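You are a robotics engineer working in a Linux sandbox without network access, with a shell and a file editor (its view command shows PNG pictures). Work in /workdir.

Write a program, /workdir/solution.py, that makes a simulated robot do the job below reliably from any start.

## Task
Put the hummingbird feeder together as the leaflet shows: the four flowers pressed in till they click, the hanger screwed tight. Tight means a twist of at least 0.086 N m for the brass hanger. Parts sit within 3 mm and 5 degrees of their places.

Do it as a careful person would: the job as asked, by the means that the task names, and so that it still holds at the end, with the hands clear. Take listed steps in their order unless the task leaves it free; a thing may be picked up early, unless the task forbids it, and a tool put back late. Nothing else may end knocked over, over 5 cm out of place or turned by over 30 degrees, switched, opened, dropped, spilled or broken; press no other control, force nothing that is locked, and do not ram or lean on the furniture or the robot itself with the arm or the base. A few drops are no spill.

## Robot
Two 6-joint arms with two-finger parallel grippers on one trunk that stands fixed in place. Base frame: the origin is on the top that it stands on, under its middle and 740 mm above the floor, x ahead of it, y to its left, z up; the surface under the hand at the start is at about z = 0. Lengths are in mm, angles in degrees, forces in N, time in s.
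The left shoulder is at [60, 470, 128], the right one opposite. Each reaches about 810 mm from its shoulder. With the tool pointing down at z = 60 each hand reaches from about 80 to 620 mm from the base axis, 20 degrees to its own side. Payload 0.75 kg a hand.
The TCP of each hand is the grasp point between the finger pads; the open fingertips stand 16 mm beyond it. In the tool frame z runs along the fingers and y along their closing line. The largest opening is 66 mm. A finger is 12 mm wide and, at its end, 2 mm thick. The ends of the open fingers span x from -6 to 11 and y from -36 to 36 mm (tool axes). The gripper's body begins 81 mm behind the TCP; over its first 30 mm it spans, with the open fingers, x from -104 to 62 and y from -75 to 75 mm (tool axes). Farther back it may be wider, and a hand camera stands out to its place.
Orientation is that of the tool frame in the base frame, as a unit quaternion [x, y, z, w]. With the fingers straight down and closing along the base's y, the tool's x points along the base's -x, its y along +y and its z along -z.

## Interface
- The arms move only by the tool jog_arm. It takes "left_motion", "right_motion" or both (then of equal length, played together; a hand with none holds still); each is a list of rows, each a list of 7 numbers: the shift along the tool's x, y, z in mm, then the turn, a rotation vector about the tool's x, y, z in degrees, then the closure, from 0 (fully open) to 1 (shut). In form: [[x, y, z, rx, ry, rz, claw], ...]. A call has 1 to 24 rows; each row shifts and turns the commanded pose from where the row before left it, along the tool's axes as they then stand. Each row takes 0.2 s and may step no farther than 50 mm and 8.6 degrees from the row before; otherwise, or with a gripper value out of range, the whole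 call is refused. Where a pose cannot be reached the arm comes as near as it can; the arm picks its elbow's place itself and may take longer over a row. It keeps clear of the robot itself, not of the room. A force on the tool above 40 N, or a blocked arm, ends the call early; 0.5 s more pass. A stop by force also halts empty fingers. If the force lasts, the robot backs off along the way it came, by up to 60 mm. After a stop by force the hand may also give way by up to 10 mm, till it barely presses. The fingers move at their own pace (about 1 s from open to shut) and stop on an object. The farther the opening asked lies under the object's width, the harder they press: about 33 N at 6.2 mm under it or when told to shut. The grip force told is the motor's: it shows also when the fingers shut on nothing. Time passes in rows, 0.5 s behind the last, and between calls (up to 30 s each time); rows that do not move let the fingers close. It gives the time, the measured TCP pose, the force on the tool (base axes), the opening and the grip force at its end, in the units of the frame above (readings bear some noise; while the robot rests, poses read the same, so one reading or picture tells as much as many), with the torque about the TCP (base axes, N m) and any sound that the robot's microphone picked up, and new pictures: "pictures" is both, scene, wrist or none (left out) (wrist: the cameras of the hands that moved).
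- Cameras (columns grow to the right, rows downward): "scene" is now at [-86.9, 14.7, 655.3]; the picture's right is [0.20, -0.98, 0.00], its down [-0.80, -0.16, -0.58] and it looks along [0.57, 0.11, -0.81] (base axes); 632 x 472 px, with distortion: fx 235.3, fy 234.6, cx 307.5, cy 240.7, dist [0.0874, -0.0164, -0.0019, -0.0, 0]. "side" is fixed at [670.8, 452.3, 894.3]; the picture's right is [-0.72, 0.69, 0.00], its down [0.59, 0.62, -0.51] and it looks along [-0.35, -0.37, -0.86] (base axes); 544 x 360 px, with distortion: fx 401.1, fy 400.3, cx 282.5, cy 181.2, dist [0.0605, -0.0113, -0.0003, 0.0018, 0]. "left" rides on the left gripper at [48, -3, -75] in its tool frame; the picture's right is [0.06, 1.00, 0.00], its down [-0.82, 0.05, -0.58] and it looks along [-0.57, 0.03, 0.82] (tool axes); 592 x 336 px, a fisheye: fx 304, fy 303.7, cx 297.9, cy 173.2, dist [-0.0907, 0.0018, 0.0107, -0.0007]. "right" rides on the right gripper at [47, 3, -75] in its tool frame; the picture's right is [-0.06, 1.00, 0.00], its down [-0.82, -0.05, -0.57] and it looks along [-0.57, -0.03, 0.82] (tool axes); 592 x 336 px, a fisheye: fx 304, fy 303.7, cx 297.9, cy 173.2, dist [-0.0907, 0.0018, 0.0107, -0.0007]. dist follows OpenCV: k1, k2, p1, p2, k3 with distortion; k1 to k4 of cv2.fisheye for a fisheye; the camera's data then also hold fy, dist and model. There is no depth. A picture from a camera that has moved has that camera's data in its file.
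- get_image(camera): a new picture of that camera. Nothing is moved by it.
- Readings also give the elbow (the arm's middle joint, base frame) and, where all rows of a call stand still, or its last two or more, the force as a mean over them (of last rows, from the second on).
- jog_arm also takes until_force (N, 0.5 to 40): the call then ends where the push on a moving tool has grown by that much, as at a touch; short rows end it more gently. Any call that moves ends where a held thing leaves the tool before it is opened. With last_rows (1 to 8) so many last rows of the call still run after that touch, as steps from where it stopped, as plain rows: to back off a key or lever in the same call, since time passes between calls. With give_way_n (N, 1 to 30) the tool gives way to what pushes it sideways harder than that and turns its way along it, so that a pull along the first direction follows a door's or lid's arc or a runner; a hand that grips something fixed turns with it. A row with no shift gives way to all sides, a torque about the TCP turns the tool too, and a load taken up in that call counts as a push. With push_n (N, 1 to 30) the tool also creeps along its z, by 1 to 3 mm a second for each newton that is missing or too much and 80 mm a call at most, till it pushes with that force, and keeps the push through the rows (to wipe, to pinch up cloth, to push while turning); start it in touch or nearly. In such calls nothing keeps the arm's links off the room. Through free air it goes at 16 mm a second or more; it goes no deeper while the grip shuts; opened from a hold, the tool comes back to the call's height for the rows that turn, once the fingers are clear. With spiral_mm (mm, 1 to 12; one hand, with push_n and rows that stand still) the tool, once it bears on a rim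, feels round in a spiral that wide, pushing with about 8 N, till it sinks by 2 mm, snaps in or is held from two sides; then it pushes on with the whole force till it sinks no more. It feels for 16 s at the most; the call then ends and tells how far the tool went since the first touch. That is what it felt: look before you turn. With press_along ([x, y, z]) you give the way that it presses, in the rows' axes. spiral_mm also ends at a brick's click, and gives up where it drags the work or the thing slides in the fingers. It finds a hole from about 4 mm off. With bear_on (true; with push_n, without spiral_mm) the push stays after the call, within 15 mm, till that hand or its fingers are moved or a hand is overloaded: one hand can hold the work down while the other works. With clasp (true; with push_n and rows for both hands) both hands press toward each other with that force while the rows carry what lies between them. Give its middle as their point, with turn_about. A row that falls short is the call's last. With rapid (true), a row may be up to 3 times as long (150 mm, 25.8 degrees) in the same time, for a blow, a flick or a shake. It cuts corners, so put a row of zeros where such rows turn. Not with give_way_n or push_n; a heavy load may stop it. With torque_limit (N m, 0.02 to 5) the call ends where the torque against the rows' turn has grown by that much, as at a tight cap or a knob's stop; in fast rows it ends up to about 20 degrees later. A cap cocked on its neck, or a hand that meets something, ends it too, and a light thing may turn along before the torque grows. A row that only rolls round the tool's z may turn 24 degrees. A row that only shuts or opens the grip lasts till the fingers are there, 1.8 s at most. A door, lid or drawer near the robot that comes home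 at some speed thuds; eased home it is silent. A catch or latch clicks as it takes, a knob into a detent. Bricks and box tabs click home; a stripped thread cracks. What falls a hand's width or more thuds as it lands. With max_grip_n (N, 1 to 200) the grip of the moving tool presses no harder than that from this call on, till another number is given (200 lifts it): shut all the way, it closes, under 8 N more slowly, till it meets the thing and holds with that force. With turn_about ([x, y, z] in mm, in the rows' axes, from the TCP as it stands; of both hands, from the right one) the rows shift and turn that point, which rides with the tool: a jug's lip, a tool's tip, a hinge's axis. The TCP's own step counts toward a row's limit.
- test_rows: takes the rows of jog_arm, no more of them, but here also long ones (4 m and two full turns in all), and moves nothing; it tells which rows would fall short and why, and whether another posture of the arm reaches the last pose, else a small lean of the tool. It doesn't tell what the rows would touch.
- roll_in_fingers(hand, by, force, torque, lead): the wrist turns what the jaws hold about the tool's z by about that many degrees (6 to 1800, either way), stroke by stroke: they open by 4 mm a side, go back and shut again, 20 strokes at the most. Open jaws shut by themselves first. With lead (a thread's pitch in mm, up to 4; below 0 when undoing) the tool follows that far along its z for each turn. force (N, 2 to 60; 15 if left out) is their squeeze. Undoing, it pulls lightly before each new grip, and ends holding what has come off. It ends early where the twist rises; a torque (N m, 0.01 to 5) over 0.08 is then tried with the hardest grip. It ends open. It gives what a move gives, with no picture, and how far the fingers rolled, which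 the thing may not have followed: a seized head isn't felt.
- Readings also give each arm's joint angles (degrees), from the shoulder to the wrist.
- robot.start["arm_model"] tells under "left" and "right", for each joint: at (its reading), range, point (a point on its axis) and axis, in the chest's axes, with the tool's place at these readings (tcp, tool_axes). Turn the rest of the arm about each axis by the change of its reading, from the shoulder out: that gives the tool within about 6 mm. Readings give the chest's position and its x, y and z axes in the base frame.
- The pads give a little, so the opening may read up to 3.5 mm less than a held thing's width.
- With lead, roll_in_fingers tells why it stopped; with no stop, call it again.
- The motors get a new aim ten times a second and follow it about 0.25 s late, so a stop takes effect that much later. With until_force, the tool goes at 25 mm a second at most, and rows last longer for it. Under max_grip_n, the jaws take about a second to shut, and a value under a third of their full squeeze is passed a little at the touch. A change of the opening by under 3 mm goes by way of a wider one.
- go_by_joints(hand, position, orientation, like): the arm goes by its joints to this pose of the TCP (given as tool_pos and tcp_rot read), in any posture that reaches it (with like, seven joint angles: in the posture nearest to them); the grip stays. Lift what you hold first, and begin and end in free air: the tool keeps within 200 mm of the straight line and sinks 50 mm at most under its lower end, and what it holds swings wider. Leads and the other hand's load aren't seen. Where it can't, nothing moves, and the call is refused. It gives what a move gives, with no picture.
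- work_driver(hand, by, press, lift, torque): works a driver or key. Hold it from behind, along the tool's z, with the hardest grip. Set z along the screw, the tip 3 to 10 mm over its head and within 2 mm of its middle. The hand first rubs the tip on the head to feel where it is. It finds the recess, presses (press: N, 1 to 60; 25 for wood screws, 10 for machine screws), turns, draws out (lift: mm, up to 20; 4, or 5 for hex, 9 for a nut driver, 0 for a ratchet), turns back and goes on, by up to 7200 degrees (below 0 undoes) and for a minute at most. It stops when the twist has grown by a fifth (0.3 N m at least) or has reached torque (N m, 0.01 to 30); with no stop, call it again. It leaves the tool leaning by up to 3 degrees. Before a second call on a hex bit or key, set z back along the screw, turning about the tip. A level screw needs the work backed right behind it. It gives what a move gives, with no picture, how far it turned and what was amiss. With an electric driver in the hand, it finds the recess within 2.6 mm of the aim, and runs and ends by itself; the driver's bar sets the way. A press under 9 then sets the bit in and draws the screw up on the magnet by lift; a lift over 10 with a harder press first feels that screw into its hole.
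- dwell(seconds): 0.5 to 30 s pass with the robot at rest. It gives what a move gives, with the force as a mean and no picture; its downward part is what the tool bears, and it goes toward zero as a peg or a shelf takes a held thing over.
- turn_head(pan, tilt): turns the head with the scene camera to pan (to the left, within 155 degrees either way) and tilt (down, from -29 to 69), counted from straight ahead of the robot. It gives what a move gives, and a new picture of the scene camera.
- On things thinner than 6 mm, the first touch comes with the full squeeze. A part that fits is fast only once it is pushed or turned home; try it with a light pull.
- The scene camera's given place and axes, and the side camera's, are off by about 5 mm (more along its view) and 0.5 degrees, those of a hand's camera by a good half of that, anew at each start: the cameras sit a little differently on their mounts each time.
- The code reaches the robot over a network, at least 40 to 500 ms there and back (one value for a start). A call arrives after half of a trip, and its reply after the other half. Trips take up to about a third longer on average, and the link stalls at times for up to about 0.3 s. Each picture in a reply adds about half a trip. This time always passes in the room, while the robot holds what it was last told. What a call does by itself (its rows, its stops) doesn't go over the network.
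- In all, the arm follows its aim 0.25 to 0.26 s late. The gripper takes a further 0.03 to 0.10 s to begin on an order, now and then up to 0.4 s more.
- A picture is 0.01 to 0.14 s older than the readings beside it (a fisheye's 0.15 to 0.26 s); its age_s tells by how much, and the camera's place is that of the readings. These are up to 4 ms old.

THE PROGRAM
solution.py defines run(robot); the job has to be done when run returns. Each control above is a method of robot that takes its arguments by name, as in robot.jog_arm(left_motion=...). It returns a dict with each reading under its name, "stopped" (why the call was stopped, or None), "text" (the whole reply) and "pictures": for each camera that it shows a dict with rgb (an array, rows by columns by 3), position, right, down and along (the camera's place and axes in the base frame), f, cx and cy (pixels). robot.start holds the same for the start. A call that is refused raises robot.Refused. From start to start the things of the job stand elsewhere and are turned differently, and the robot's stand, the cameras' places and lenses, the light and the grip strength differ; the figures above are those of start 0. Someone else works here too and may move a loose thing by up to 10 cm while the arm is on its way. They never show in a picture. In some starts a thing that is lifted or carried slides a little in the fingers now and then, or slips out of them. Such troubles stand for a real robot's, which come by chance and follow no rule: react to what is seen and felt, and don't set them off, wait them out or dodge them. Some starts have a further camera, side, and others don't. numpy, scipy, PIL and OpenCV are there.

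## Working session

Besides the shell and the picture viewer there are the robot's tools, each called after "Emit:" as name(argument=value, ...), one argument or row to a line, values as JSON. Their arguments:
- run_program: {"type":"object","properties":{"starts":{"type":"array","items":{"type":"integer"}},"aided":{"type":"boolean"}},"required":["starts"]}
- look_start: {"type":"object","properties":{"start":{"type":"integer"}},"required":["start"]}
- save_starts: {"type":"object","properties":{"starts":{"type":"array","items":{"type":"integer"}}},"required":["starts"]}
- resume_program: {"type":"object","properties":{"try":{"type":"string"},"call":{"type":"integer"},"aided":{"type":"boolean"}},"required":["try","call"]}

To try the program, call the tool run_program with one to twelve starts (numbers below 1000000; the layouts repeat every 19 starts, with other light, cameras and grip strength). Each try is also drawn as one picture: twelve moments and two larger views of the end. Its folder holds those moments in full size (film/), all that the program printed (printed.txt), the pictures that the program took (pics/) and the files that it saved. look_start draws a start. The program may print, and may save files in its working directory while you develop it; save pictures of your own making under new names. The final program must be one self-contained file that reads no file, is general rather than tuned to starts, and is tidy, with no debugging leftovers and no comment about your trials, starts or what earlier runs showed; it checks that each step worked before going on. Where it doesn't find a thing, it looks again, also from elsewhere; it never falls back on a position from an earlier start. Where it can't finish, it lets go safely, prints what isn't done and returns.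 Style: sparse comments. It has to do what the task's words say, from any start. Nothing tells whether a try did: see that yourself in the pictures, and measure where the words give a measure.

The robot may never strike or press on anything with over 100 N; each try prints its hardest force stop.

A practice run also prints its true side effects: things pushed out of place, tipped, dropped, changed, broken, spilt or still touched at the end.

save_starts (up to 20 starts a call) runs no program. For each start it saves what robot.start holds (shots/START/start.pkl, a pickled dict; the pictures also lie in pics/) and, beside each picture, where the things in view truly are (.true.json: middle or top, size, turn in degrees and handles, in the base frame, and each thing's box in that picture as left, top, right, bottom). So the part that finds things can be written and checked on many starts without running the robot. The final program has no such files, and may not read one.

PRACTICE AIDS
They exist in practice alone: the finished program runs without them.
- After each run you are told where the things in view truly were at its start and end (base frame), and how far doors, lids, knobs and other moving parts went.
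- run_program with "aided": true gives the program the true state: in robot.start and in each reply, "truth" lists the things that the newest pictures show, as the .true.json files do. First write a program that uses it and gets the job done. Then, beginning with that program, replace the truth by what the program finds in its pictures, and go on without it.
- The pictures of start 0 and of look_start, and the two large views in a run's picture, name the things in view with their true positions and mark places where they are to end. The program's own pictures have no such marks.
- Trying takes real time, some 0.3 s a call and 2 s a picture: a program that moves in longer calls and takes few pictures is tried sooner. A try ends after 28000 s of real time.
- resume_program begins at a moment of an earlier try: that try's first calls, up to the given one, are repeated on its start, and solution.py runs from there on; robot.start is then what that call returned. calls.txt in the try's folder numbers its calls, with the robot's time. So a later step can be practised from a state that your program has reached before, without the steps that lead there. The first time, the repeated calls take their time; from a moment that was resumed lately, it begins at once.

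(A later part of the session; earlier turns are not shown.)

```bash
cd /workdir && cat src/a_geom.py src/b_vision.py src/c_parts.py
```

```text
"""Assembles the hummingbird feeder: cover, four flowers, ant guard cup, brass hanger."""
import copy
from dataclasses import dataclass

import cv2
import numpy as np
from scipy import ndimage
from scipy.spatial import cKDTree
from scipy.spatial.transform import Rotation

EX, EY, UP = np.eye(3)
LEVEL = EX + EY
SKEW = np.cross(np.eye(3), np.eye(3)[:, None]).reshape(3, 9)


class Setback(Exception):
    """A step did not go as planned; the job looks round again and replans."""


# ---------------------------------------------------------------- geometry

def norm(v):
    return np.sqrt(np.square(v).sum(axis=-1))


def unit(v):
    return np.asarray(v, float) / (norm(v)[..., None] + 1e-30)


def apply(R, v):
    return (R @ np.asarray(v, float)[..., None])[..., 0]


def transpose(R):
    return np.swapaxes(R, -1, -2)


def turn(axis, degrees):
    K = (unit(axis) @ SKEW).reshape(np.shape(axis)[:-1] + (3, 3))
    a = np.radians(degrees)[..., None, None]
    return np.eye(3) + np.sin(a) * K + (1 - np.cos(a)) * (K @ K)


def exp(rotvec):
    return turn(rotvec, np.degrees(norm(rotvec)))


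def log(R):
    return Rotation.from_matrix(np.array(R)).as_rotvec()


def angle(a, b):
    return np.degrees(np.arccos(np.clip((unit(a) * unit(b)).sum(axis=-1), -1, 1)))


def swing(a, b):
    """The smallest rotation that takes direction a to direction b."""
    return turn(np.cross(a, unit(b) + [1e-9, 2e-9, 0]), angle(a, b))


def heading(v):
    return np.degrees(np.arctan2(v[..., 1], v[..., 0]))


def wrap(degrees, period=360):
    return (degrees + period / 2) % period - period / 2


def excess(value, limit=0):
    return np.maximum(value - limit, 0)


def combinations(*values):
    return [grid.ravel() for grid in np.meshgrid(*values, indexing='ij')]


class Pose:
    """A rigid pose, or a batch of them."""

    def __init__(self, p=(0, 0, 0), R=np.eye(3)):
        self.p, self.R = np.asarray(p, float), np.asarray(R, float)
        if self.p.shape[:-1] != self.R.shape[:-2]:
            batch = np.broadcast_shapes(self.p.shape[:-1], self.R.shape[:-2])
            self.p, self.R = np.broadcast_to(self.p, batch + (3,)), np.broadcast_to(self.R, batch + (3, 3))

    def __len__(self):
        return len(self.p)

    def __getitem__(self, index):
        return Pose(self.p[index], self.R[index])

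    def __mul__(self, other):
        return Pose(apply(self.R, other.p) + self.p, self.R @ other.R)

    def __call__(self, points):
        points = np.asarray(points, float)
        return points @ transpose(self.R) + (self.p[..., None, :] if points.ndim > 1 else self.p)

    def inv(self):
        return Pose(-apply(transpose(self.R), self.p), transpose(self.R))

    def shifted(self, by):
        return Pose(self.p + by, self.R)

    def backed(self, by):
        return self.shifted(-by * self.axis)

    def error_to(self, other):
        return np.concatenate([other.p - self.p, log(other.R @ transpose(self.R))], axis=-1)

    def moved(self, step):
        return Pose(self.p + step[..., :3], exp(step[..., 3:]) @ self.R)

    @property
    def axis(self):
        return self.R[..., 2]

    @property
    def yaw(self):
        return heading(self.R[..., 0])

    @property
    def tilt(self):
        return angle(self.axis, UP)


def upright(p, yaw):
    return Pose(p, turn(UP, yaw))


def circle(r, z=0.0, n=48):
    a = np.arange(n) * 2 * np.pi / n
    return np.c_[r * np.cos(a), r * np.sin(a), np.full(n, z)]


def lathe(*profile, n=48):
    return np.vstack([circle(r, z, n) for r, z in profile])


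def rod(a, b, n):
    return np.linspace(np.array(a, float), np.array(b, float), n)


def lattice(xs, ys, zs):
    return np.stack(combinations(xs, ys, zs), axis=-1).astype(float)


# ---------------------------------------------------------------- pictures

# Linear colour measures that fall off where a part of that colour ends.
CHANNELS = {'red': (1, -1, 0), 'green': (-0.5, 1, -0.5), 'yellow': (-0.3, 1, -0.85),
            'wood': (1, 0, -1), 'dark': (-0.2, -0.3, -0.5)}


def disc(size):
    return cv2.getStructuringElement(cv2.MORPH_ELLIPSE, (size, size))


def large_patches(mask, area):
    _, labels, stats, _ = cv2.connectedComponentsWithStats(np.uint8(mask))
    large = stats[:, cv2.CC_STAT_AREA] > area
    large[0] = False
    return np.uint8(large[labels])


class View:
    """A picture with its camera's pose, and a mask of the pixels that tell nothing."""

    def __init__(self, picture):
        self.rgb = picture['rgb'].astype(np.float32)
        self.f = np.array([picture['f'], picture.get('fy', picture['f'])])
        self.centre = np.array([picture['cx'], picture['cy']])
        self.dist = np.r_[picture.get('dist', []), np.zeros(5)][:5]
        self.fisheye = picture.get('model') == 'fisheye'
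        axes = np.array([picture['right'], picture['down'], picture['along']]).T
        self.pose = Pose(picture['position'], exp(log(axes)))
        self.light = float(np.percentile(self.rgb.max(axis=2), 80))
        top, low = self.rgb.max(axis=2), self.rgb.min(axis=2)
        dark = np.uint8((top < 0.42 * self.light) & (top - low < 0.06 * self.light + 0.12 * top))
        self.robot = large_patches(cv2.morphologyEx(dark, cv2.MORPH_OPEN, disc(3)), 1500) * np.uint8(255)
        self.hidden = np.zeros_like(self.robot)
        self.cache = {}

    def project(self, points):
        return self.pixels(self.pose.inv()(points))

    def pixels(self, rays):
        x, y, z = np.moveaxis(rays, -1, 0)
        k = self.dist
        if self.fisheye:
            r = np.hypot(x, y) + 1e-12
            t = np.minimum(np.arctan2(r, z), 1.6)
            s = t * np.polyval([k[3], k[2], k[1], k[0], 1], t * t) / r
            return np.stack([x * s, y * s], -1) * self.f + self.centre
        z = np.maximum(z, 1e-3)
        x, y = x / z, y / z
        r2 = np.minimum(x * x + y * y, 3)
        s = np.polyval([k[4], k[1], k[0], 1], r2)
        return np.stack([x * s + 2 * k[2] * x * y + k[3] * (r2 + 2 * x * x),
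                         y * s + 2 * k[3] * x * y + k[2] * (r2 + 2 * y * y)], -1) * self.f + self.centre

    def channel(self, colour):
        if colour not in self.cache:
            self.cache[colour] = self.rgb @ np.float32(CHANNELS[colour]) / self.light
        return self.cache[colour]

    def mask(self, colour):
        """255 where the picture has that colour; brass counts as yellow."""
        if (colour, 'mask') not in self.cache:
            r, g, b = np.moveaxis(np.log(cv2.GaussianBlur(self.rgb, (0, 0), 0.6) + 0.05 * self.light), -1, 0)
            if colour == 'red':
                thin = cv2.morphologyEx(r - g, cv2.MORPH_TOPHAT, disc(7))
                found = (r - g > 0.25 + 2 * np.maximum(g - b, (b - g) / 2)) | (thin > 0.13) & (r > g) & (g - b < 0.04)
            elif colour == 'green':
                found = (g - r > 0.15) & (g - b > 0.1)
            elif colour == 'yellow':
                found = (g - b > 0.2) & (g - b > 1.6 * (r - g) + 0.15) & (r - g > -0.12)
            else:
                found = (r - b > 0.2) & (r - g > 0.05) & (g - b > 0.05)
            self.cache[colour, 'mask'] = np.uint8(found) * np.uint8(255)
        return self.cache[colour, 'mask']

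    def distances(self, colour):
        """Each pixel's distance from the nearest border of that colour."""
        if (colour, 'distance') not in self.cache:
            border = cv2.morphologyEx(self.mask(colour), cv2.MORPH_GRADIENT, np.ones((2, 2)))
            self.cache[colour, 'distance'] = cv2.distanceTransform(~border, cv2.DIST_L2, 3)
        return self.cache[colour, 'distance']

    @staticmethod
    def sample(image, uv, outside=0):
        uv = np.float32(uv).reshape(len(uv), -1, 2)
        values = cv2.remap(image, uv, None, cv2.INTER_LINEAR, borderMode=cv2.BORDER_CONSTANT, borderValue=outside)
        return values[:, 0] if uv.shape[1] == 1 else values

    def shows(self, uv):
        return self.sample(self.hidden, uv, outside=255) == 0

    def silhouette(self, shape, pose, margin=0):
        mask = np.zeros_like(self.hidden)
        for hull in shape.solids:
            corners = cv2.convexHull(np.int32(np.clip(self.project(pose(hull)), -3000, 3000) * 8))
            cv2.fillConvexPoly(mask, corners, 255, shift=3)
        for line, radius in shape.tubes:
            line = pose(line)
            width = 2 * radius * self.f[0] / norm(line - self.pose.p).mean()
            corners = np.int32(np.clip(self.project(line), -3000, 3000) * 8)
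            cv2.polylines(mask, [corners], False, 255, int(np.clip(width, 1, 99)), shift=3)
        return cv2.dilate(mask, disc(2 * margin + 1))

    def overlap(self, shape, pose):
        """How well the model's silhouette and the patch of its colour cover each other, from 0 to 1."""
        model = self.silhouette(shape, pose) & ~self.hidden & ~self.robot
        patch = self.mask(shape.colour) & self.silhouette(shape, pose, 8) & ~self.hidden
        return np.count_nonzero(model & patch) / (np.count_nonzero(model | patch) + 1)

    def without(self, things, margin=2):
        """The same view with these (shape, pose) pairs masked out."""
        view = copy.copy(self)
        for shape, pose in things:
            view.hidden = view.hidden | self.silhouette(shape, pose, margin)
        return view

    def without_robot(self):
        view = copy.copy(self)
        view.hidden = self.hidden | cv2.dilate(self.robot, disc(5))
        return view


class Shape:
    """A part's model: convex pieces and tubes give its outline, rims are round edges within it.

    A drum (radius, height) hides the tubes behind it; an inset is a piece of another colour."""

    def __init__(self, colour, hulls=(), tubes=(), rims=(), drum=None, inset=None):
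        self.colour, self.hulls, self.tubes, self.rims = colour, list(hulls), list(tubes), list(rims)
        self.drum, self.inset = drum, inset
        self.solids = self.hulls + (inset.hulls if inset else [])
        if drum:
            self.solids.append(lathe((drum[0], 0), drum))
        self.points = np.vstack(self.solids + [line for line, _ in self.tubes])
        self.middle = (self.points.min(axis=0) + self.points.max(axis=0)) / 2
        self.radius = norm(self.points[:, :2]).max()

    def behind_drum(self, points, eye):
        radius, height = self.drum or (0, 0)
        sight = eye - points
        top = np.clip((height - points[:, 2]) / np.maximum(sight[:, 2], 1e-6), 0, 1)
        nearest = np.clip(-(points * sight)[:, :2].sum(axis=1) / norm(sight[:, :2]) ** 2, 0, top)
        return norm((points + nearest[:, None] * sight)[:, :2]) < radius

    def edges(self, eye, step):
        """Edge points seen from the eye, about step radians apart, and their outward normals."""
        look = swing(UP, self.middle - eye)
        found, fences = [], []
        for hull in self.hulls:
            local = (hull - eye) @ look
            corners = hull[cv2.convexHull(np.float32(1e3 * local[:, :2] / local[:, 2:]), returnPoints=False)[:, 0]]
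            after = np.roll(corners, -1, axis=0)
            normals = np.cross(unit(after - eye), unit(corners - eye))
            ends = np.cumsum(norm(normals))
            at = np.arange(step / 2, ends[-1], step)
            k = np.searchsorted(ends, at)
            back = ((ends[k] - at) / norm(normals)[k])[:, None]
            fences.append(unit(normals))
            found.append((after[k] + back * (corners[k] - after[k]), fences[-1][k]))
        for line, radius in self.tubes:
            sights = unit(line - eye)
            side = unit(np.cross(np.gradient(line, axis=0), sights))
            walked = np.cumsum(norm(np.gradient(sights, axis=0))) // step
            spaced = (np.diff(walked, prepend=-1) > 0) & ~self.behind_drum(line, eye)
            found += [((line + radius * s)[spaced], s[spaced]) for s in (side, -side)]
        points, normals = (np.vstack(x) for x in zip(*found))
        beside = unit(unit(points - eye) + np.reshape([0.15, 1], (2, 1, 1)) * step * normals)
        free = np.ones(len(points), bool)
        for fence in fences:
            free &= (beside @ fence.T).max(axis=2).min(axis=0) > 0
        for line, radius in self.tubes:
            free &= (beside @ unit(line - eye).T < np.cos(radius / norm(line - eye))).all(axis=(0, 2))
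        found = [(points[free], normals[free])]
        for x, y, z, radius, outward in self.rims:
            if eye[2] - z > 0.3 * norm(eye - [x, y, z]):
                radial = circle(1, n=max(10, int(2 * np.pi * radius / norm(eye - [x, y, z]) / step)))
                ring = [x, y, z] + radius * radial
                found.append((ring, outward * unit(np.cross(np.cross(UP, radial), eye - ring))))
        return tuple(np.vstack(x) for x in zip(*found))


def match_edges(view, shape, pose, reach):
    """Visible model edge points, their normals, and how many pixels off the picture has them (nan if nowhere)."""
    camera = pose.inv() * view.pose
    f = view.f[0]
    points, normals = shape.edges(camera.p, 3 / f)
    offsets = np.arange(-reach - 2.5, reach + 2.6, 0.5)
    if not len(points):
        return points, normals, np.zeros(0)
    uv = view.pixels((unit(points - camera.p)[:, None] + normals[:, None] * offsets[:, None] / f) @ camera.R)
    blind = ~view.shows(uv)
    seen = ~blind[:, len(offsets) // 2 - 3:len(offsets) // 2 + 4].any(axis=1)
    profile = view.sample(view.channel(shape.colour), uv)
    drop = np.zeros_like(profile)
    drop[:, 2:-2] = profile[:, :-4] - profile[:, 4:]
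    usable = ~ndimage.maximum_filter1d(blind, 7, axis=1) & (abs(offsets) <= reach)
    if shape.colour != 'dark':
        seen &= view.sample(view.robot, uv[:, len(offsets) // 2 - 3]) < 128
        coloured = view.sample(view.mask(shape.colour), uv) > 60
        usable &= np.roll(ndimage.maximum_filter1d(coloured, 7, axis=1), 2, axis=1)
    usable &= drop >= ndimage.maximum_filter1d(drop, 3, axis=1)
    best = np.argmax(drop * usable / (1 + (offsets / reach) ** 2), axis=1)
    rows = np.arange(len(best))
    near = np.clip(best[:, None] + np.arange(-3, 4), 0, len(offsets) - 1)
    weight = np.maximum(drop[rows[:, None], near] - 0.5 * drop[rows, best][:, None], 0) + 1e-9
    off = (weight * offsets[near]).sum(axis=1) / weight.sum(axis=1)
    off[~usable[rows, best] | (drop[rows, best] < 0.03)] = np.nan
    return points[seen], normals[seen], off[seen]


class Fit:
    """A fitted pose, with the number and the share of the model's edge points that the pictures bear out."""

    def __init__(self, shape, pose, share=0.0, count=0, info=None):
        self.shape, self.pose, self.share, self.count, self.info = shape, pose, share, count, info

    def good(self, share=0.55, count=20):
        return self.share >= share and self.count >= count

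    def merit(self):
        return self.share * self.count

    def spread(self, view):
        """Its covariance about the part's middle; distance and tilt suffer most from edges that are seen a little off."""
        sight = self.pose(self.shape.middle) - view.pose.p
        pixel = norm(sight) / view.f[0]
        doubt = (0.2 + 8 * (1 - self.share) ** 2) * pixel / self.shape.radius
        floor = np.diag(np.square([0.2 * pixel] * 3 + [2 * doubt] * 3))
        floor[:3, :3] += np.outer(sight, sight) * doubt ** 2
        return np.linalg.inv(self.info + np.diag([1e-4] * 3 + [1] * 3)) + floor


def fit(views, shape, guess, reach=10, slack=15, tilt=6, spin=30, yaw=0):
    """Moves the model from the guess onto the views' edges.

    Reach is in pixels and slack in mm; tilt, spin (about its axis) and yaw (about the vertical) are in degrees."""
    freedoms = np.radians(np.vstack([tilt * np.eye(3), spin * guess.axis, yaw * UP]))
    prior = np.zeros((6, 6))
    prior[:3, :3] = np.diag(1 / np.square(np.ones(3) * slack))
    prior[3:, 3:] = np.linalg.inv(freedoms.T @ freedoms)
    centre, back = Pose(shape.middle), Pose(-shape.middle)
    pose = start = guess * centre
    for span in [r for r in (24, 24, 16, 10, 10, 6, 4) if r <= reach] + [3, 2, 2]:
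        rows = []
        for view in views:
            for piece in filter(None, (shape, shape.inset)):
                points, normals, off = match_edges(view, piece, pose * back, span)
                arms, normals = (points - shape.middle) @ pose.R.T, normals @ pose.R.T
                scale = view.f[0] / norm(arms + pose.p - view.pose.p)
                rows.append(np.c_[np.c_[normals, np.cross(arms, normals)] * scale[:, None], off])
        rows = np.vstack(rows)
        matched = rows[np.isfinite(rows[:, 6])]
        if len(matched) < 8:
            return Fit(shape, guess)
        J, off = matched[:, :6], matched[:, 6]
        move, noise = np.zeros(6), max(0.5, span / 4)
        for scale in (2, 1, 0.7, 0.5):
            weight = 1 / (1 + ((off - J @ move) / (scale * span / 2.5)) ** 2) ** 2 / noise ** 2
            info = J.T @ (J * weight[:, None])
            move = np.linalg.solve(info + prior, J.T @ (weight * off) + prior @ pose.error_to(start))
        pose = pose.moved(move)
    count = int((abs(off - J @ move) < 1).sum())
    return Fit(shape, pose * back, count / len(rows), count, info)


def search(view, shape, guesses, radius, keep=3, **options):
    """The best fit from the likeliest of these guesses, each tried at level shifts up to that radius."""
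    ranked = []
    for guess in guesses:
        eye = guess.inv()(view.pose.p)
        scale = norm(eye - shape.middle) / view.f[0]
        points = guess(shape.edges(eye, 3 / view.f[0])[0])
        points = points[::len(points) // 70 + 1]
        pitch = max(2.5 * scale, radius / 14)
        ticks = np.arange(-int(radius / pitch), int(radius / pitch) + 1) * pitch
        shifts = lattice(ticks, ticks, 0)
        shifts = shifts[norm(shifts) <= radius]
        uv = view.project(points + shifts[:, None])
        cost = np.minimum(view.sample(view.distances(shape.colour), uv) / (2 * pitch / scale), 1)
        cost = np.where(view.shows(uv), cost, 0.6).mean(axis=1) + 0.05 * norm(shifts) / (radius + 1)
        ranked.append((cost.min(), guess.shifted(shifts[np.argmin(cost)]), pitch / scale))
    ranked.sort(key=lambda entry: entry[0])
    fits = [fit([view], shape, guess, reach=max(6, 2.5 * pitch), **options) for _, guess, pitch in ranked[:keep]]
    return max(fits, key=Fit.merit)


# ---------------------------------------------------------------- parts

@dataclass(eq=False)
class Grip:
    """A way to pinch a part on its axis, with the closing line square to that axis."""
    height: float       # on the part's axis
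    pinch: tuple        # where that point lies in the tool frame
    width: float
    opening: float
    leans: tuple        # least and greatest angle between the tool and the part's axis
    cost: float = 0
    yaw: float = None   # of the hand against the part, where the part is not round there


@dataclass(eq=False)
class Kind:
    name: str
    shape: Shape
    outline: list       # (radius, height) of discs that wrap it
    footprint: tuple    # radii between which it shows its colour from above
    marks: tuple        # heights at which it shows most of that colour
    period: float       # it looks the same when turned by this
    grips: list
    tilts: tuple = (0,)
    count: int = 1
    mouth: float = 0    # its height above the table where it first meets the feeder
    seat: float = 0     # and where it ends
    max_lean: float = 40

    def __post_init__(self):
        self.radius = max(radius for radius, _ in self.outline)
        self.holds = [(grip, lean) for grip in self.grips for lean in range(grip.leans[0], grip.leans[1] + 1, 5)]

    def resting(self, point, tilt, yaw, spin=90):
        """Its pose with its middle over that point of a surface."""
        R = turn(UP, yaw) @ turn(EY, tilt) @ turn(UP, spin)
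        return Pose(point - R @ self.shape.middle * LEVEL - min((self.shape.points @ R[2]).min(), 0) * UP, R)


@dataclass(eq=False)
class Thing:
    kind: Kind
    pose: Pose
    place: int = None   # its number in the calibration

    def __post_init__(self):
        self.shape = self.kind.shape


PLATE_TOP, BOARD_TOP = 12.5, 16.0
BOARD_HALF = np.array([105.0, 65.0])
PORTS = circle(47.9, 0, 4)
PERCH = circle(91.9, 13, 300)
PETAL = np.vstack([Pose([7.54, 0, 23.3], turn(EY, -5.3))(lathe((1, -0.67), (1, 0.67), n=32) * [7.22, 7.35, 1]),
                   circle(10.2, 18.2, 20)[[-2, -1, 0, 1, 2]], [[0, 0, 18.2], [0, 0, 22.25]]])
BOARD = Shape('wood', [lattice([-1, 1], [-1, 1], [0, 1]) * [*BOARD_HALF, BOARD_TOP]])

BASIN = Kind('basin',
             Shape('red', drum=(75, 32), inset=Shape('yellow', [lathe((2.55, 49), (2.55, 77.8), n=16)]),
                   tubes=[(PERCH, 2.4)] + [(rod([76, 0, 13], [88, 0, 13], 8) @ turn(UP, 60 * k), 3.03) for k in range(6)]),
             outline=[(70, 0), (95, 15), (75, 31), (5, 78)], footprint=(86, 98), marks=(12,), period=60,
             grips=[Grip(63, (3, 0, 8), 5.5, 30, (-15, 30))])
COVER = Kind('cover',
             Shape('red', [lathe((73.4, 0), (74.8, 10.6), (72.4, PLATE_TOP), n=120), lathe((16.7, 11), (16.7, 28.7))],
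                   rims=[(0, 0, 28.7, 3.65, -1)] + [(x, y, PLATE_TOP, 5.5, -1) for x, y, _ in PORTS]),
             outline=[(75, 0), (75, PLATE_TOP), (17, 28)], footprint=(0, 70), marks=(12,), period=90,
             grips=[Grip(22, (3, 0, 9), 33, 56, (-15, 15))], mouth=68, seat=19.6)
FLOWER = Kind('flower',
              Shape('yellow', [lathe((2.6, 0), (4.44, 2.36), (4.73, 9.1), n=24), lathe((10.1, 9.1), (10.05, 19), n=32)]
                    + [PETAL @ turn(UP, 72 * k) for k in range(5)], rims=[(0, 0, 20.4, 2.7, -1)]),
              outline=[(5, 0), (10, 9), (15, 19), (15, 24)], footprint=(0, 11), marks=(16,), period=72,
              grips=[Grip(21.5, (3, 0, 8), 27, 46, (-90, 90)), Grip(21.5, (3.5, 0, 12.5), 27, 46, (-10, 10), cost=8),
                     Grip(12.5, (3.5, 0, 12.5), 20, 42, (105, 255))],
              tilts=(0, 74, 180), count=4, mouth=32, seat=23)
CUP = Kind('ant guard cup',
           Shape('green', [lathe((20, 0), (23.8, 22))], rims=[(0, 0, 22, 20.5, -1), (0, 0, 22, 7.5, 1), (0, 0, 22, 3.45, -1)]),
           outline=[(21, 0), (24, 22)], footprint=(0, 20), marks=(14,), period=20,
           grips=[Grip(15, (3, 0, 9), 45, 66, (-180, 175))], tilts=(0, 80, 180), mouth=77.5, seat=48.3)
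HANGER = Kind('hanger',
              Shape('yellow', [lathe((9.1, 0), (9.1, 20.9), (2.14, 25.2), n=32)],
                    [(circle(14.9, 0, 120)[:, [0, 2, 1]] + 66.1 * UP, 2.3), (rod([0, 0, 25.2], [0, 0, 51.2], 32), 2.14)]),
              outline=[(9, 0), (9, 25), (5, 42), (17, 66), (12, 83)], footprint=(0, 8), marks=(12, 66), period=180,
              grips=[Grip(66, (0, 0, -4), 4.7, 36, (-30, 30), yaw=0), Grip(35, (3.5, 0, 12), 4.3, 30, (-135, -45), yaw=90),
                     Grip(34, (3.5, 0, 12), 4.3, 30, (55, 135), yaw=90)],
              tilts=(0, 96), mouth=77.5, seat=70.3, max_lean=0)
STEPS = (COVER, FLOWER, CUP, HANGER)
COVER_ON_BASIN = Shape('red', COVER.shape.hulls, [(PERCH - COVER.seat * UP, 2.4)], COVER.shape.rims, (75, PLATE_TOP),
                       Shape('yellow', [BASIN.shape.inset.points - COVER.seat * UP]))


def turned_right(view, kind, found):
    """The fit of the basin or the cover, turned onto its spokes or ports if they show clearly somewhere else."""
    if kind is BASIN:
        spokes = np.vstack([circle(r, 14, 6) for r in (79, 82, 85, 87)])
        red, other = np.vstack([spokes, spokes]), np.vstack([spokes @ turn(UP, 5), spokes @ turn(UP, -5)])
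    elif kind is COVER:
        red, other = ((PORTS[:, None] + circle(r, PLATE_TOP, 12)).reshape(-1, 3) for r in (7.5, 3.5))
    else:
        return found
    spins = np.arange(-kind.period / 2, kind.period / 2, 1.5)
    red, other = (view.project((found.pose * Pose(R=turn(UP, spins)))(points)) for points in (red, other))
    step = np.clip(view.sample(view.channel('red'), red) - view.sample(view.channel('red'), other), -0.1, 0.1)
    clarity = (step * view.shows(red) * view.shows(other)).sum(axis=1)
    if clarity.max() < 0.5 + 1.3 * clarity[abs(spins) < 2].max():
        return found
    return fit([view], found.shape, found.pose * upright([0, 0, 0], spins[np.argmax(clarity)]), reach=6, spin=3)


def locate(view, thing, radius, shift=0, **options):
    """The thing's fit near where it was; if that is poor, the best one within that radius."""
    guess = thing.pose.shifted(shift)
    found = fit([view], thing.shape, guess, **options)
    if found.good(0.8):
        return found
    return max(found, search(view, thing.shape, [guess], radius, **options), key=Fit.merit)


def recognise(view, kinds, point, supports):
    """The thing of one of these kinds that best explains the colour seen toward that point, if any does."""
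    best, best_score = None, 0.25
    eye = view.pose.p
    for kind in kinds:
        big = kind.radius > 50
        for tilt, support in ((tilt, support) for tilt in kind.tilts for support in supports):
            spins = np.arange(0, kind.period, 22.5)
            if tilt % 180:
                turns = zip(*combinations(np.arange(0, 360, 22.5), spins[::2] if kind is FLOWER else 90))
            else:
                turns = ((0, spin) for spin in spins)
            guesses = []
            for pose in (kind.resting(support * UP, tilt, yaw, spin) for yaw, spin in turns):
                for mark in pose(np.outer(kind.marks, UP)):
                    guesses.append(pose.shifted(eye + (point - eye) * (mark[2] - eye[2]) / (point[2] - eye[2]) - mark))
            found = search(view, kind.shape, guesses, 30 if big else 12, keep=10 if tilt % 180 else 3,
                           tilt=8 if big else 2, yaw=12, slack=(15, 15, 15 if big else 2))
            score = found.share * (1 if big else view.overlap(kind.shape, found.pose))
            if found.good(0.6, 30) and score > best_score:
                best, best_score = (kind, turned_right(view, kind, found)), score
    return best
```

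```bash
cd /workdir && cat src/d_arm.py src/f_plan.py
```

```text
# ---------------------------------------------------------------- arms

# By joint, in degrees: how far friction lets it trail its aim, how far it sags when stretched out, how far it may misread.
BAND = np.array([0.27, 0.5, 0.38, 0.07, 0.07, 0.28])
SAG = np.array([0.0, 1.55, 0.7, 0.3, 0.27, 0.0])
BIAS_SPREAD = np.array([1.2, 0.8, 0.8, 3.0, 2.0, 2.5])
STIFFNESS = np.array([43, 265, 227, 10.4, 37, 10.4]) * 1e3 * np.radians(1) ** 2
OPENING = 66.0
SIGHT = unit([-0.42, 0, 0.89])

# One finger in the tool frame, with y counted from its pad: the corners of its tip, then those of its root.
FINGER = np.array([[-1.2, 0, 16], [8.7, 0, 16], [8.7, 1.83, 16], [-1.2, 1.83, 16],
                   [-28.85, 7.7, -60], [17, 7.7, -40], [19.75, 26.65, -40], [-28.85, 26.65, -60]])
KNUCKLE = lathe((10.6, 4), (10.6, 29), n=24)[:, [0, 2, 1]] + [14, 0, -46]


def hand_turn(yaw, lean=0.0):
    """Fingers down with the camera facing the way of yaw; lean swings the tips that way too."""
    return turn(UP, yaw) @ turn(EY, 180 - lean)


def both_fingers(points, width):
    return [(points + width / 2 * EY) * [1, side, 1] for side in (1, -1)]


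def fingers(width):
    return Shape('dark', both_fingers(FINGER, width) + both_fingers(KNUCKLE, width))


def balls(points, radius):
    points = np.reshape(points, (-1, 3))
    return np.c_[points, np.full(len(points), radius)]


def hand_balls(*widths):
    """Balls (x, y, z, radius) that outline the hand at these openings."""
    edges = FINGER[:4] + np.reshape([0, 0.08, 0.17, 0.3, 0.5, 0.75, 1], (-1, 1, 1)) * (FINGER[4:] - FINGER[:4])
    body = [balls(lattice(np.linspace(-104, 62, 8), np.linspace(-75, 75, 7), -81), 10), balls([48, 0, -75], 27),
            balls(lattice(np.linspace(-104, 62, 4), np.linspace(-75, 75, 4), -125), 14), balls([0, 0, -190], 55)]
    return np.vstack(body + [balls(both_fingers(edges, width), 0) for width in widths]
                     + [balls(both_fingers(KNUCKLE.mean(axis=0), width), 16) for width in widths])


class Chain:
    """Nominal kinematics of one arm, with all joints at zero when it points straight up."""

    def __init__(self, model, chest):
        points = np.array(model['point']) + chest
        self.shoulder = points[1]
        upper, fore = points[3] - points[1], points[5] - points[3]
        self.bend = angle(upper, UP) * np.sign(upper[:2] @ (upper + fore)[:2]) - model['at'][1]
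        self.upper, self.fore, self.hand = norm(upper), norm(fore), norm(np.array(model['tcp']) + chest - points[5])
        self.low, self.high = np.delete(model['range'], 2, axis=0).T
        self.low[2] = self.bend + 3

    def frames(self, q):
        q = np.moveaxis(q, -1, 0)
        R1 = turn(UP, q[0])
        R3 = R1 @ turn(EY, q[1] + q[2])
        R5 = R3 @ turn(UP, q[3]) @ turn(EY, q[4])
        elbow = self.shoulder + self.upper * (R1 @ turn(EY, q[1] + self.bend))[..., 2]
        wrist = elbow + self.fore * R3[..., 2]
        axes = [UP, R1[..., 1], R1[..., 1], R3[..., 2], R5[..., 1], R5[..., 2]]
        points = [self.shoulder, self.shoulder, elbow, wrist, wrist, wrist]
        return Pose(wrist + self.hand * R5[..., 2], R5 @ turn(UP, q[5])), axes, points

    def pose(self, q):
        return self.frames(q)[0]

    def jacobian(self, q, point):
        _, axes, points = self.frames(q)
        return np.radians(np.c_[np.cross(axes, point - np.array(points)), axes].T)

    def sag(self, q):
        pose, axes, points = self.frames(q)
        links = ((points[1] + points[2]) / 2, 0.8, 2), ((points[2] + points[3]) / 2, 0.9, 4), ((points[3] + pose.p) / 2, 0.9, 6)
        load = sum(mass * np.cross(axes, place - np.array(points))[:, 2] * (np.arange(6) < joints) for place, mass, joints in links)
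        return SAG * load / [1, 1160, 495, 90, 90, 1]

    def joints(self, pose, roll_near=0.0):
        """Joint angles for the pose; out of reach, those that point the stretched arm at it."""
        wrist = pose.p - self.hand * pose.axis - self.shoulder
        a, b, d = self.upper, self.fore, norm(wrist)
        swivel = heading(wrist)
        lift = angle(wrist, UP) - np.degrees(np.arccos(np.clip((a * a + d * d - b * b) / (2 * a * d), -1, 1))) - self.bend
        elbow = np.degrees(np.arccos(np.clip((d * d - a * a - b * b) / (2 * a * b), -1, 1))) + self.bend
        W = transpose(turn(UP, swivel) @ turn(EY, lift + elbow)) @ pose.R
        roll = roll_near + wrap(180 - heading(W[..., 2, :]) - roll_near)
        return np.stack([swivel, lift, elbow, heading(W[..., 2]), angle(W[..., 2], UP), roll], axis=-1)

    def allows(self, q, margin=0):
        return ((q > self.low + margin) & (q < self.high - margin)).all(axis=-1)

    def strain(self, pose):
        """A cost that grows toward the arm's limits and is infinite beyond."""
        q = self.joints(pose)
        cost = ((q[..., 3] / 60) ** 2 + (q[..., 5] / 100) ** 2 + (excess(45, q[..., 4]) / 12) ** 2
                + (excess(self.bend + 45, q[..., 2]) / 10) ** 2)
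        return np.where(self.allows(q, np.array([20, 4, 21, 55, 7, 15])) & (q[..., 4] > 15), cost, np.inf)

    def within_reach(self, pose):
        wrist = pose.p - self.hand * pose.axis - self.shoulder
        reach = np.sqrt(excess((self.upper + self.fore - 6) ** 2, wrist[..., 2] ** 2))
        return pose.shifted(-unit(wrist * LEVEL) * excess(norm(wrist * LEVEL), reach)[..., None])


class Arm:
    """One arm. q is what its joints read, aim what they were told, and bias how far they truly lie from q."""

    def __init__(self, robot, side):
        self.robot, self.side = robot, side
        self.chain = Chain(robot.start['arm_model'][side], np.array(robot.start['chest position']))
        self.home = Pose(self.chain.shoulder + [240, 0, 100], hand_turn(0))
        self.bias, self.trim, self.play = np.zeros((3, 6))
        self.opening, self.heard = OPENING, ''
        self.held = self.grip = self.in_hand = None
        self.take(robot.start)
        self.aim, self.in_step = self.q + self.chain.sag(self.q), False
        self.told_mount = self.mount = self.chain.pose(self.q).inv() * View(robot.start['pictures'][side]).pose

    def take(self, reply):
        read = Pose(reply[self.side + '_tool_pos'], Rotation.from_quat(reply[self.side + '_tcp_rot']).as_matrix())
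        self.q = self.chain.joints(read)
        self.width = reply[self.side + '_grip_width']
        self.twist = -read.axis @ reply[self.side + '_torque']
        self.heard += str(reply.get('heard') or '')

    @property
    def pose(self):
        return self.chain.pose(self.q + self.bias)

    @property
    def holding(self):
        return self.opening == 0 and self.width > max(2, self.grip.width - 12)

    def balls(self):
        """The outline of the hand and what it holds, in the tool frame."""
        load = [balls(self.in_hand(lathe(*self.held.kind.outline, n=16)), 0)] if self.held else []
        return np.vstack([hand_balls(max(self.width, self.opening))] + load)

    def rows_to(self, aim):
        rolls = np.array_equal(aim[:5], self.aim[:5])
        for n in range(1, 200):
            poses = self.chain.pose(np.linspace(self.aim, aim, n + 1))
            steps = poses[:-1].inv() * poses[1:]
            turns = np.degrees(log(steps.R))
            if norm(steps.p).max() < 42 and norm(turns).max() < (20 if rolls else 8):
                return np.c_[steps.p, turns].round(4).tolist()

    def send(self, aims, wait=2):
        """Runs the command through these joint angles, then lets some rows pass."""
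        rows = []
        for aim in aims:
            rows += self.rows_to(aim)
            self.play, self.aim = np.clip(self.play + aim - self.aim, -BAND, BAND), aim
        rows = [row + [1 - self.opening / OPENING] for row in rows + [[0] * 6] * wait]
        for first in range(0, len(rows), 24):
            reply = self.robot.jog_arm(**{self.side + '_motion': rows[first:first + 24]})
            self.take(reply)
            if reply['stopped'] or 'out of reach' in reply['text']:
                self.aim = self.q + self.chain.sag(self.q) * ('now the measured one' not in reply['text'])
                self.in_step = False
                raise Setback(f"the {self.side} arm stopped: {reply['stopped'] or 'out of reach'}")

    def resting_aim(self, q):
        return q + self.trim + self.chain.sag(q)

    def follow(self, path, wait=2, learn=True):
        """Leads the joints along the path, ahead of their friction and sag."""
        aims, play, last = [], self.play, self.q
        for q in path - self.bias:
            moved = abs(q - last) > 0.04
            play, last = np.where(moved, BAND * np.sign(q - last), play), np.where(moved, q, last)
            aims.append(self.resting_aim(q) + play)
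        self.send(aims, wait)
        if learn:
            self.trim = self.trim + 0.5 * np.clip(path[-1] - self.bias - self.q, -0.8, 0.8)

    def line(self, pose, step=10, wait=2, learn=True):
        error = self.pose.error_to(pose)
        n = int(max(norm(error[:3]) / step, np.degrees(norm(error[3:])) / 5)) + 1
        path = self.chain.joints(self.pose.moved(np.linspace(0, error, n + 1)[1:]), self.q[5])
        if not self.chain.allows(path - self.bias).all() or abs(path[-1, 3] - self.q[3]) > 120:
            raise Setback(f'the {self.side} arm cannot reach')
        self.follow(path, wait, learn)

    def settle(self, pose, within):
        for _ in range(3):
            error = self.pose.error_to(pose)
            if norm(error[:3]) > within or np.degrees(norm(error[3:])) > 2:
                self.line(pose)

    def turn_joints(self, change, rows=1):
        """Turns only these joints, so that the others stay stuck where they are."""
        slack = (BAND * np.sign(change) - self.play) * (change != 0)
        self.send(np.linspace(self.aim + slack, self.aim + slack + change, rows + 1)[1:])

    def nudge(self, point, shift):
        """Shifts a point that rides with the hand sideways by the two light wrist joints, which stick least."""
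        goal, local = point + shift, self.pose.inv()(point)
        for _ in range(3):
            point = self.pose(local)
            if norm((goal - point)[:2]) < 0.3:
                break
            J = self.chain.jacobian(self.q + self.bias, point)[:2, 3:5]
            self.turn_joints(np.r_[0, 0, 0, np.linalg.solve(J.T @ J + 0.1 * np.eye(2), J.T @ (goal - point)[:2]), 0])

    def dip_per_degree(self, point):
        return self.chain.jacobian(self.q + self.bias, point)[:3, 1]

    def dip(self, point, depth):
        self.turn_joints(np.r_[0, -depth / self.dip_per_degree(point)[2], 0, 0, 0, 0], rows=4)

    def pushing_aim(self, q, force):
        """The aim that makes the hand at q press straight down with that force."""
        return self.resting_aim(q) - force * self.chain.jacobian(q, self.chain.pose(q).p)[2] / STIFFNESS

    def press(self, force):
        self.send(np.linspace(self.aim, self.pushing_aim(self.q, force), 4)[1:], wait=1)

    def open(self, width):
        self.opening = width
        self.send([], wait=1)

    def go_home_by_joints(self):
        """Also makes the command known again after a stop."""
        aim = self.chain.joints(self.home)
        self.take(self.robot.go_by_joints(hand=self.side, position=self.home.p.tolist(), like=np.insert(aim, 2, 0).tolist(),
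                                          orientation=Rotation.from_matrix(self.home.R).as_quat().tolist()))
        self.aim, self.trim, self.in_step = aim, np.zeros(6), True
        self.play = np.clip(aim - self.resting_aim(self.q), -BAND, BAND)

    def look(self):
        view = View(self.robot.get_image(camera=self.side)['pictures'][self.side])
        self.q = view.q = self.chain.joints(view.pose * self.told_mount.inv())
        view.pose = self.pose * self.mount
        return view.without([(fingers(self.width), self.pose)])

    def find_fingers(self):
        """Sets the camera's place on the hand by where it sees the open fingers."""
        view = View(self.robot.get_image(camera=self.side)['pictures'][self.side])
        view.pose = self.told_mount
        view.hidden[:] = 255
        view.hidden[:215, 90:-90] = view.hidden[:300, 200:-200] = 0
        found = fit([view], fingers(self.width), Pose(), reach=24, slack=3, tilt=0.3, spin=0.3)
        if found.good(0.7):
            self.mount = found.pose.inv() * self.told_mount


class Calibration:
    """Learns both arms' joint biases from their views of big parts that stand on the table."""

    def __init__(self, arms):
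        self.arms, self.places, self.sights = arms, [], []
        for arm in arms:
            arm.bias = np.zeros(6)

    def add(self, thing, sights):
        """Takes (arm, view, fit) triples of one moment; False if they contradict the earlier ones and are left out."""
        seen, kept = sights[0][2].pose, len(self.sights)
        if thing.place is None or norm((seen.p - thing.pose.p)[:2]) > 25:
            thing.place = len(self.places)
            self.places.append(np.array([*seen.p[:2], seen.yaw]))
        middle = Pose(thing.shape.middle)
        for arm, view, found in sights:
            weight = np.linalg.inv(found.spread(view) + np.diag(np.square([0.5] * 3 + [0.003] * 3)))
            self.sights.append((arm, view.q, arm.mount * view.pose.inv() * found.pose * middle, middle, weight, thing.place))
        agreed = self.solve() < 250
        if not agreed:
            del self.sights[kept:]
            self.solve()
        for arm, view, _ in sights:
            view.pose = arm.chain.pose(view.q + arm.bias) * arm.mount
        return agreed

    def pose(self, place):
        return upright([*self.places[place][:2], 0], self.places[place][2])

    def solve(self):
        """Gives the worst view's squared misfit."""
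        n = 12 + 3 * len(self.places)
        for _ in range(5):
            H, g, worst = np.diag(np.r_[np.tile(BIAS_SPREAD, 2) ** -2.0, np.full(n - 12, 1e-6)]), np.zeros(n), 0
            g[:12] = -H[:12, :12] @ np.concatenate([arm.bias for arm in self.arms])
            for arm, q, in_hand, middle, weight, place in self.sights:
                seen = arm.chain.pose(q + arm.bias) * in_hand
                error = seen.error_to(self.pose(place) * middle)
                J = np.zeros((6, n))
                first = 6 * self.arms.index(arm)
                J[:, first:first + 6] = arm.chain.jacobian(q + arm.bias, seen.p)
                J[[0, 1, 5], 12 + 3 * place + np.arange(3)] = -1, -1, -np.radians(1)
                misfit = error @ weight @ error
                weighted = J.T @ weight / np.sqrt(1 + misfit / 20)
                H, g, worst = H + weighted @ J, g + weighted @ error, max(worst, misfit)
            step = np.linalg.solve(H, g)
            for k, arm in enumerate(self.arms):
                arm.bias = arm.bias + step[6 * k:6 * k + 6]
            self.places = [place + move for place, move in zip(self.places, step[12:].reshape(-1, 3))]
        return worst


# ---------------------------------------------------------------- planning

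REGRASP = 16


def hand_on(grip, pose, R):
    """The hand, turned by R, that has the part at this pose in that grip."""
    return Pose(pose(grip.height * UP) - R @ np.array(grip.pinch, float), R)


def stance(pose):
    return 0 if pose.tilt < 20 else 180 if pose.tilt > 160 else pose.tilt


class Planner:
    """Chooses the arm, the hold and, where no hold suits both ends, a place on the table to regrasp at."""

    def __init__(self, room):
        self.room = room
        self.daring = 0
        self.random = np.random.default_rng(0)

    def ways(self, thing, pose, placing=False, back=60):
        """By arm and hold: the cost of the easiest hand that has the thing at this pose, and that hand."""
        kind, tilt = thing.kind, stance(pose)
        if tilt % 180:
            yaws, tilts = heading(pose.axis) + np.array([180, 0]), np.array([tilt, -tilt])
        else:
            yaws, tilts = pose.yaw + np.arange(0, 360, 15), np.full(24, tilt)
        leans = wrap(np.array([[lean] for _, lean in kind.holds]) + tilts)
        R = hand_turn(yaws, leans)
        hands = Pose([hand_on(grip, pose, turns).p for (grip, _), turns in zip(kind.holds, R)], R)
        chains = [arm.chain for arm in self.room.arms]
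        costs = np.array([(chain.strain(hands) + chain.strain(hands.backed(back))) / 2 for chain in chains])
        costs += np.where(abs(leans) < 60, (leans / 14) ** 2, np.inf) + self.daring * self.random.random(costs.shape)
        for grip in kind.grips:
            rows = np.array([[other is grip] for other, _ in kind.holds])
            if grip.yaw is not None and not placing:
                costs[:, rows & (abs(wrap(yaws - heading(pose.R[:, 1]) + 90 - grip.yaw, 180)) > 14)] = np.inf
            rows = rows & np.isfinite(costs).any(axis=0)
            if rows.any():
                gaps = self.room.gaps(hands[rows], hand_balls(grip.opening, grip.width), thing)
                costs[:, rows] += np.where((gaps[:, 0] > -1.5) & (gaps[:, 1:].min(axis=1) > 0),
                                           12 * np.exp(-excess(gaps[:, 1:]) / 5).sum(axis=1) + grip.cost, np.inf)
        return costs.min(axis=2), hands[np.arange(len(leans)), costs.argmin(axis=2)]

    def free_spots(self, thing):
        """A few well spread places with room for the thing and a leaning hand."""
        spots = lattice(range(190, 480, 20), range(-340, 341, 20), 0)
        gaps = self.room.gaps(Pose(spots), balls(-100 * UP, thing.kind.radius), thing)[:, 1:].min(axis=1)
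        score = np.where(gaps > 25, np.minimum(gaps, 110) - 0.1 * norm(spots - thing.pose.p), -np.inf)
        for _ in range(5):
            if np.isfinite(score.max()):
                spot = spots[np.argmax(score)]
                score[norm(spots - spot) < 130] = -np.inf
                yield spot

    def stages(self, thing):
        """Poses to let go of it in, each with the costs of putting it there and of taking it up again."""
        kind = thing.kind
        for spot in self.free_spots(thing):
            for tilt in (tilt for tilt in kind.tilts if tilt < 180):
                for yaw in range(0, 360, 30) if tilt else [0]:
                    again = self.ways(thing, kind.resting(spot, tilt, yaw), placing=True)[0]
                    # A part that rests on its side also settles there when let go a little beyond level.
                    for release in (tilt, 100) if 0 < tilt < 90 else [tilt]:
                        pose = kind.resting(spot, release, yaw)
                        yield (pose, *self.ways(thing, pose, placing=True), again + 20 * (kind is FLOWER and not tilt))

    def plan(self, thing, seats, start, regrasp=False):
        """The cheapest (arm, hold), given their costs at the start; then the next pose, its hand, and whether it is a seat."""
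        kind = thing.kind
        too_steep = np.where([abs(lean) > kind.max_lean for _, lean in kind.holds], np.inf, 0)
        targets = []
        for seat in seats:
            costs, hands = self.ways(thing, seat, placing=True, back=kind.mouth - kind.seat + 35)
            targets.append((seat, costs + too_steep, hands))
        onward = np.array([costs for _, costs, _ in targets])
        if regrasp or (start + onward).min() > REGRASP:
            stages = list(self.stages(thing))
            targets += [stage[:3] for stage in stages]
            direct, put, take = onward, *(np.reshape([stage[k] for stage in stages], (-1, *start.shape)) for k in (1, 3))
            for _ in range(3):
                rest = REGRASP + (take + onward.min(axis=0)).min(axis=(1, 2), initial=np.inf)
                onward = np.concatenate([direct, put + rest[:, None, None]])
            onward[:len(seats)] += 1000 * regrasp
        total = start + onward
        if np.isinf(total.min()):
            raise Setback(f'no way to handle the {kind.name}')
        target, arm, hold = np.unravel_index(np.argmin(total), total.shape)
        return arm, hold, targets[target][0], targets[target][2][arm, hold], target < len(seats)

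    def basin_spot(self, basin):
        """The free place for the basin that both arms reach best, and how far it and the present one fall short."""
        spots = np.vstack([lattice(range(140, 480, 10), range(-250, 251, 10), 0), basin.pose.p * LEVEL])
        gaps = self.room.gaps(Pose(spots), balls(-200 * UP, BASIN.radius), basin)[:, 1:].min(axis=1)
        left, right = (norm((spots - arm.chain.shoulder) * LEVEL) for arm in self.room.arms)
        lack = excess(right, 505) + 0.7 * excess(left, 525) + 2 * excess(215, norm(spots))
        best = np.argmin(np.where(gaps > 12, lack + 0.3 * excess(35, gaps) + 0.05 * (left + right), np.inf))
        return spots[best], lack[best], lack[-1]
```

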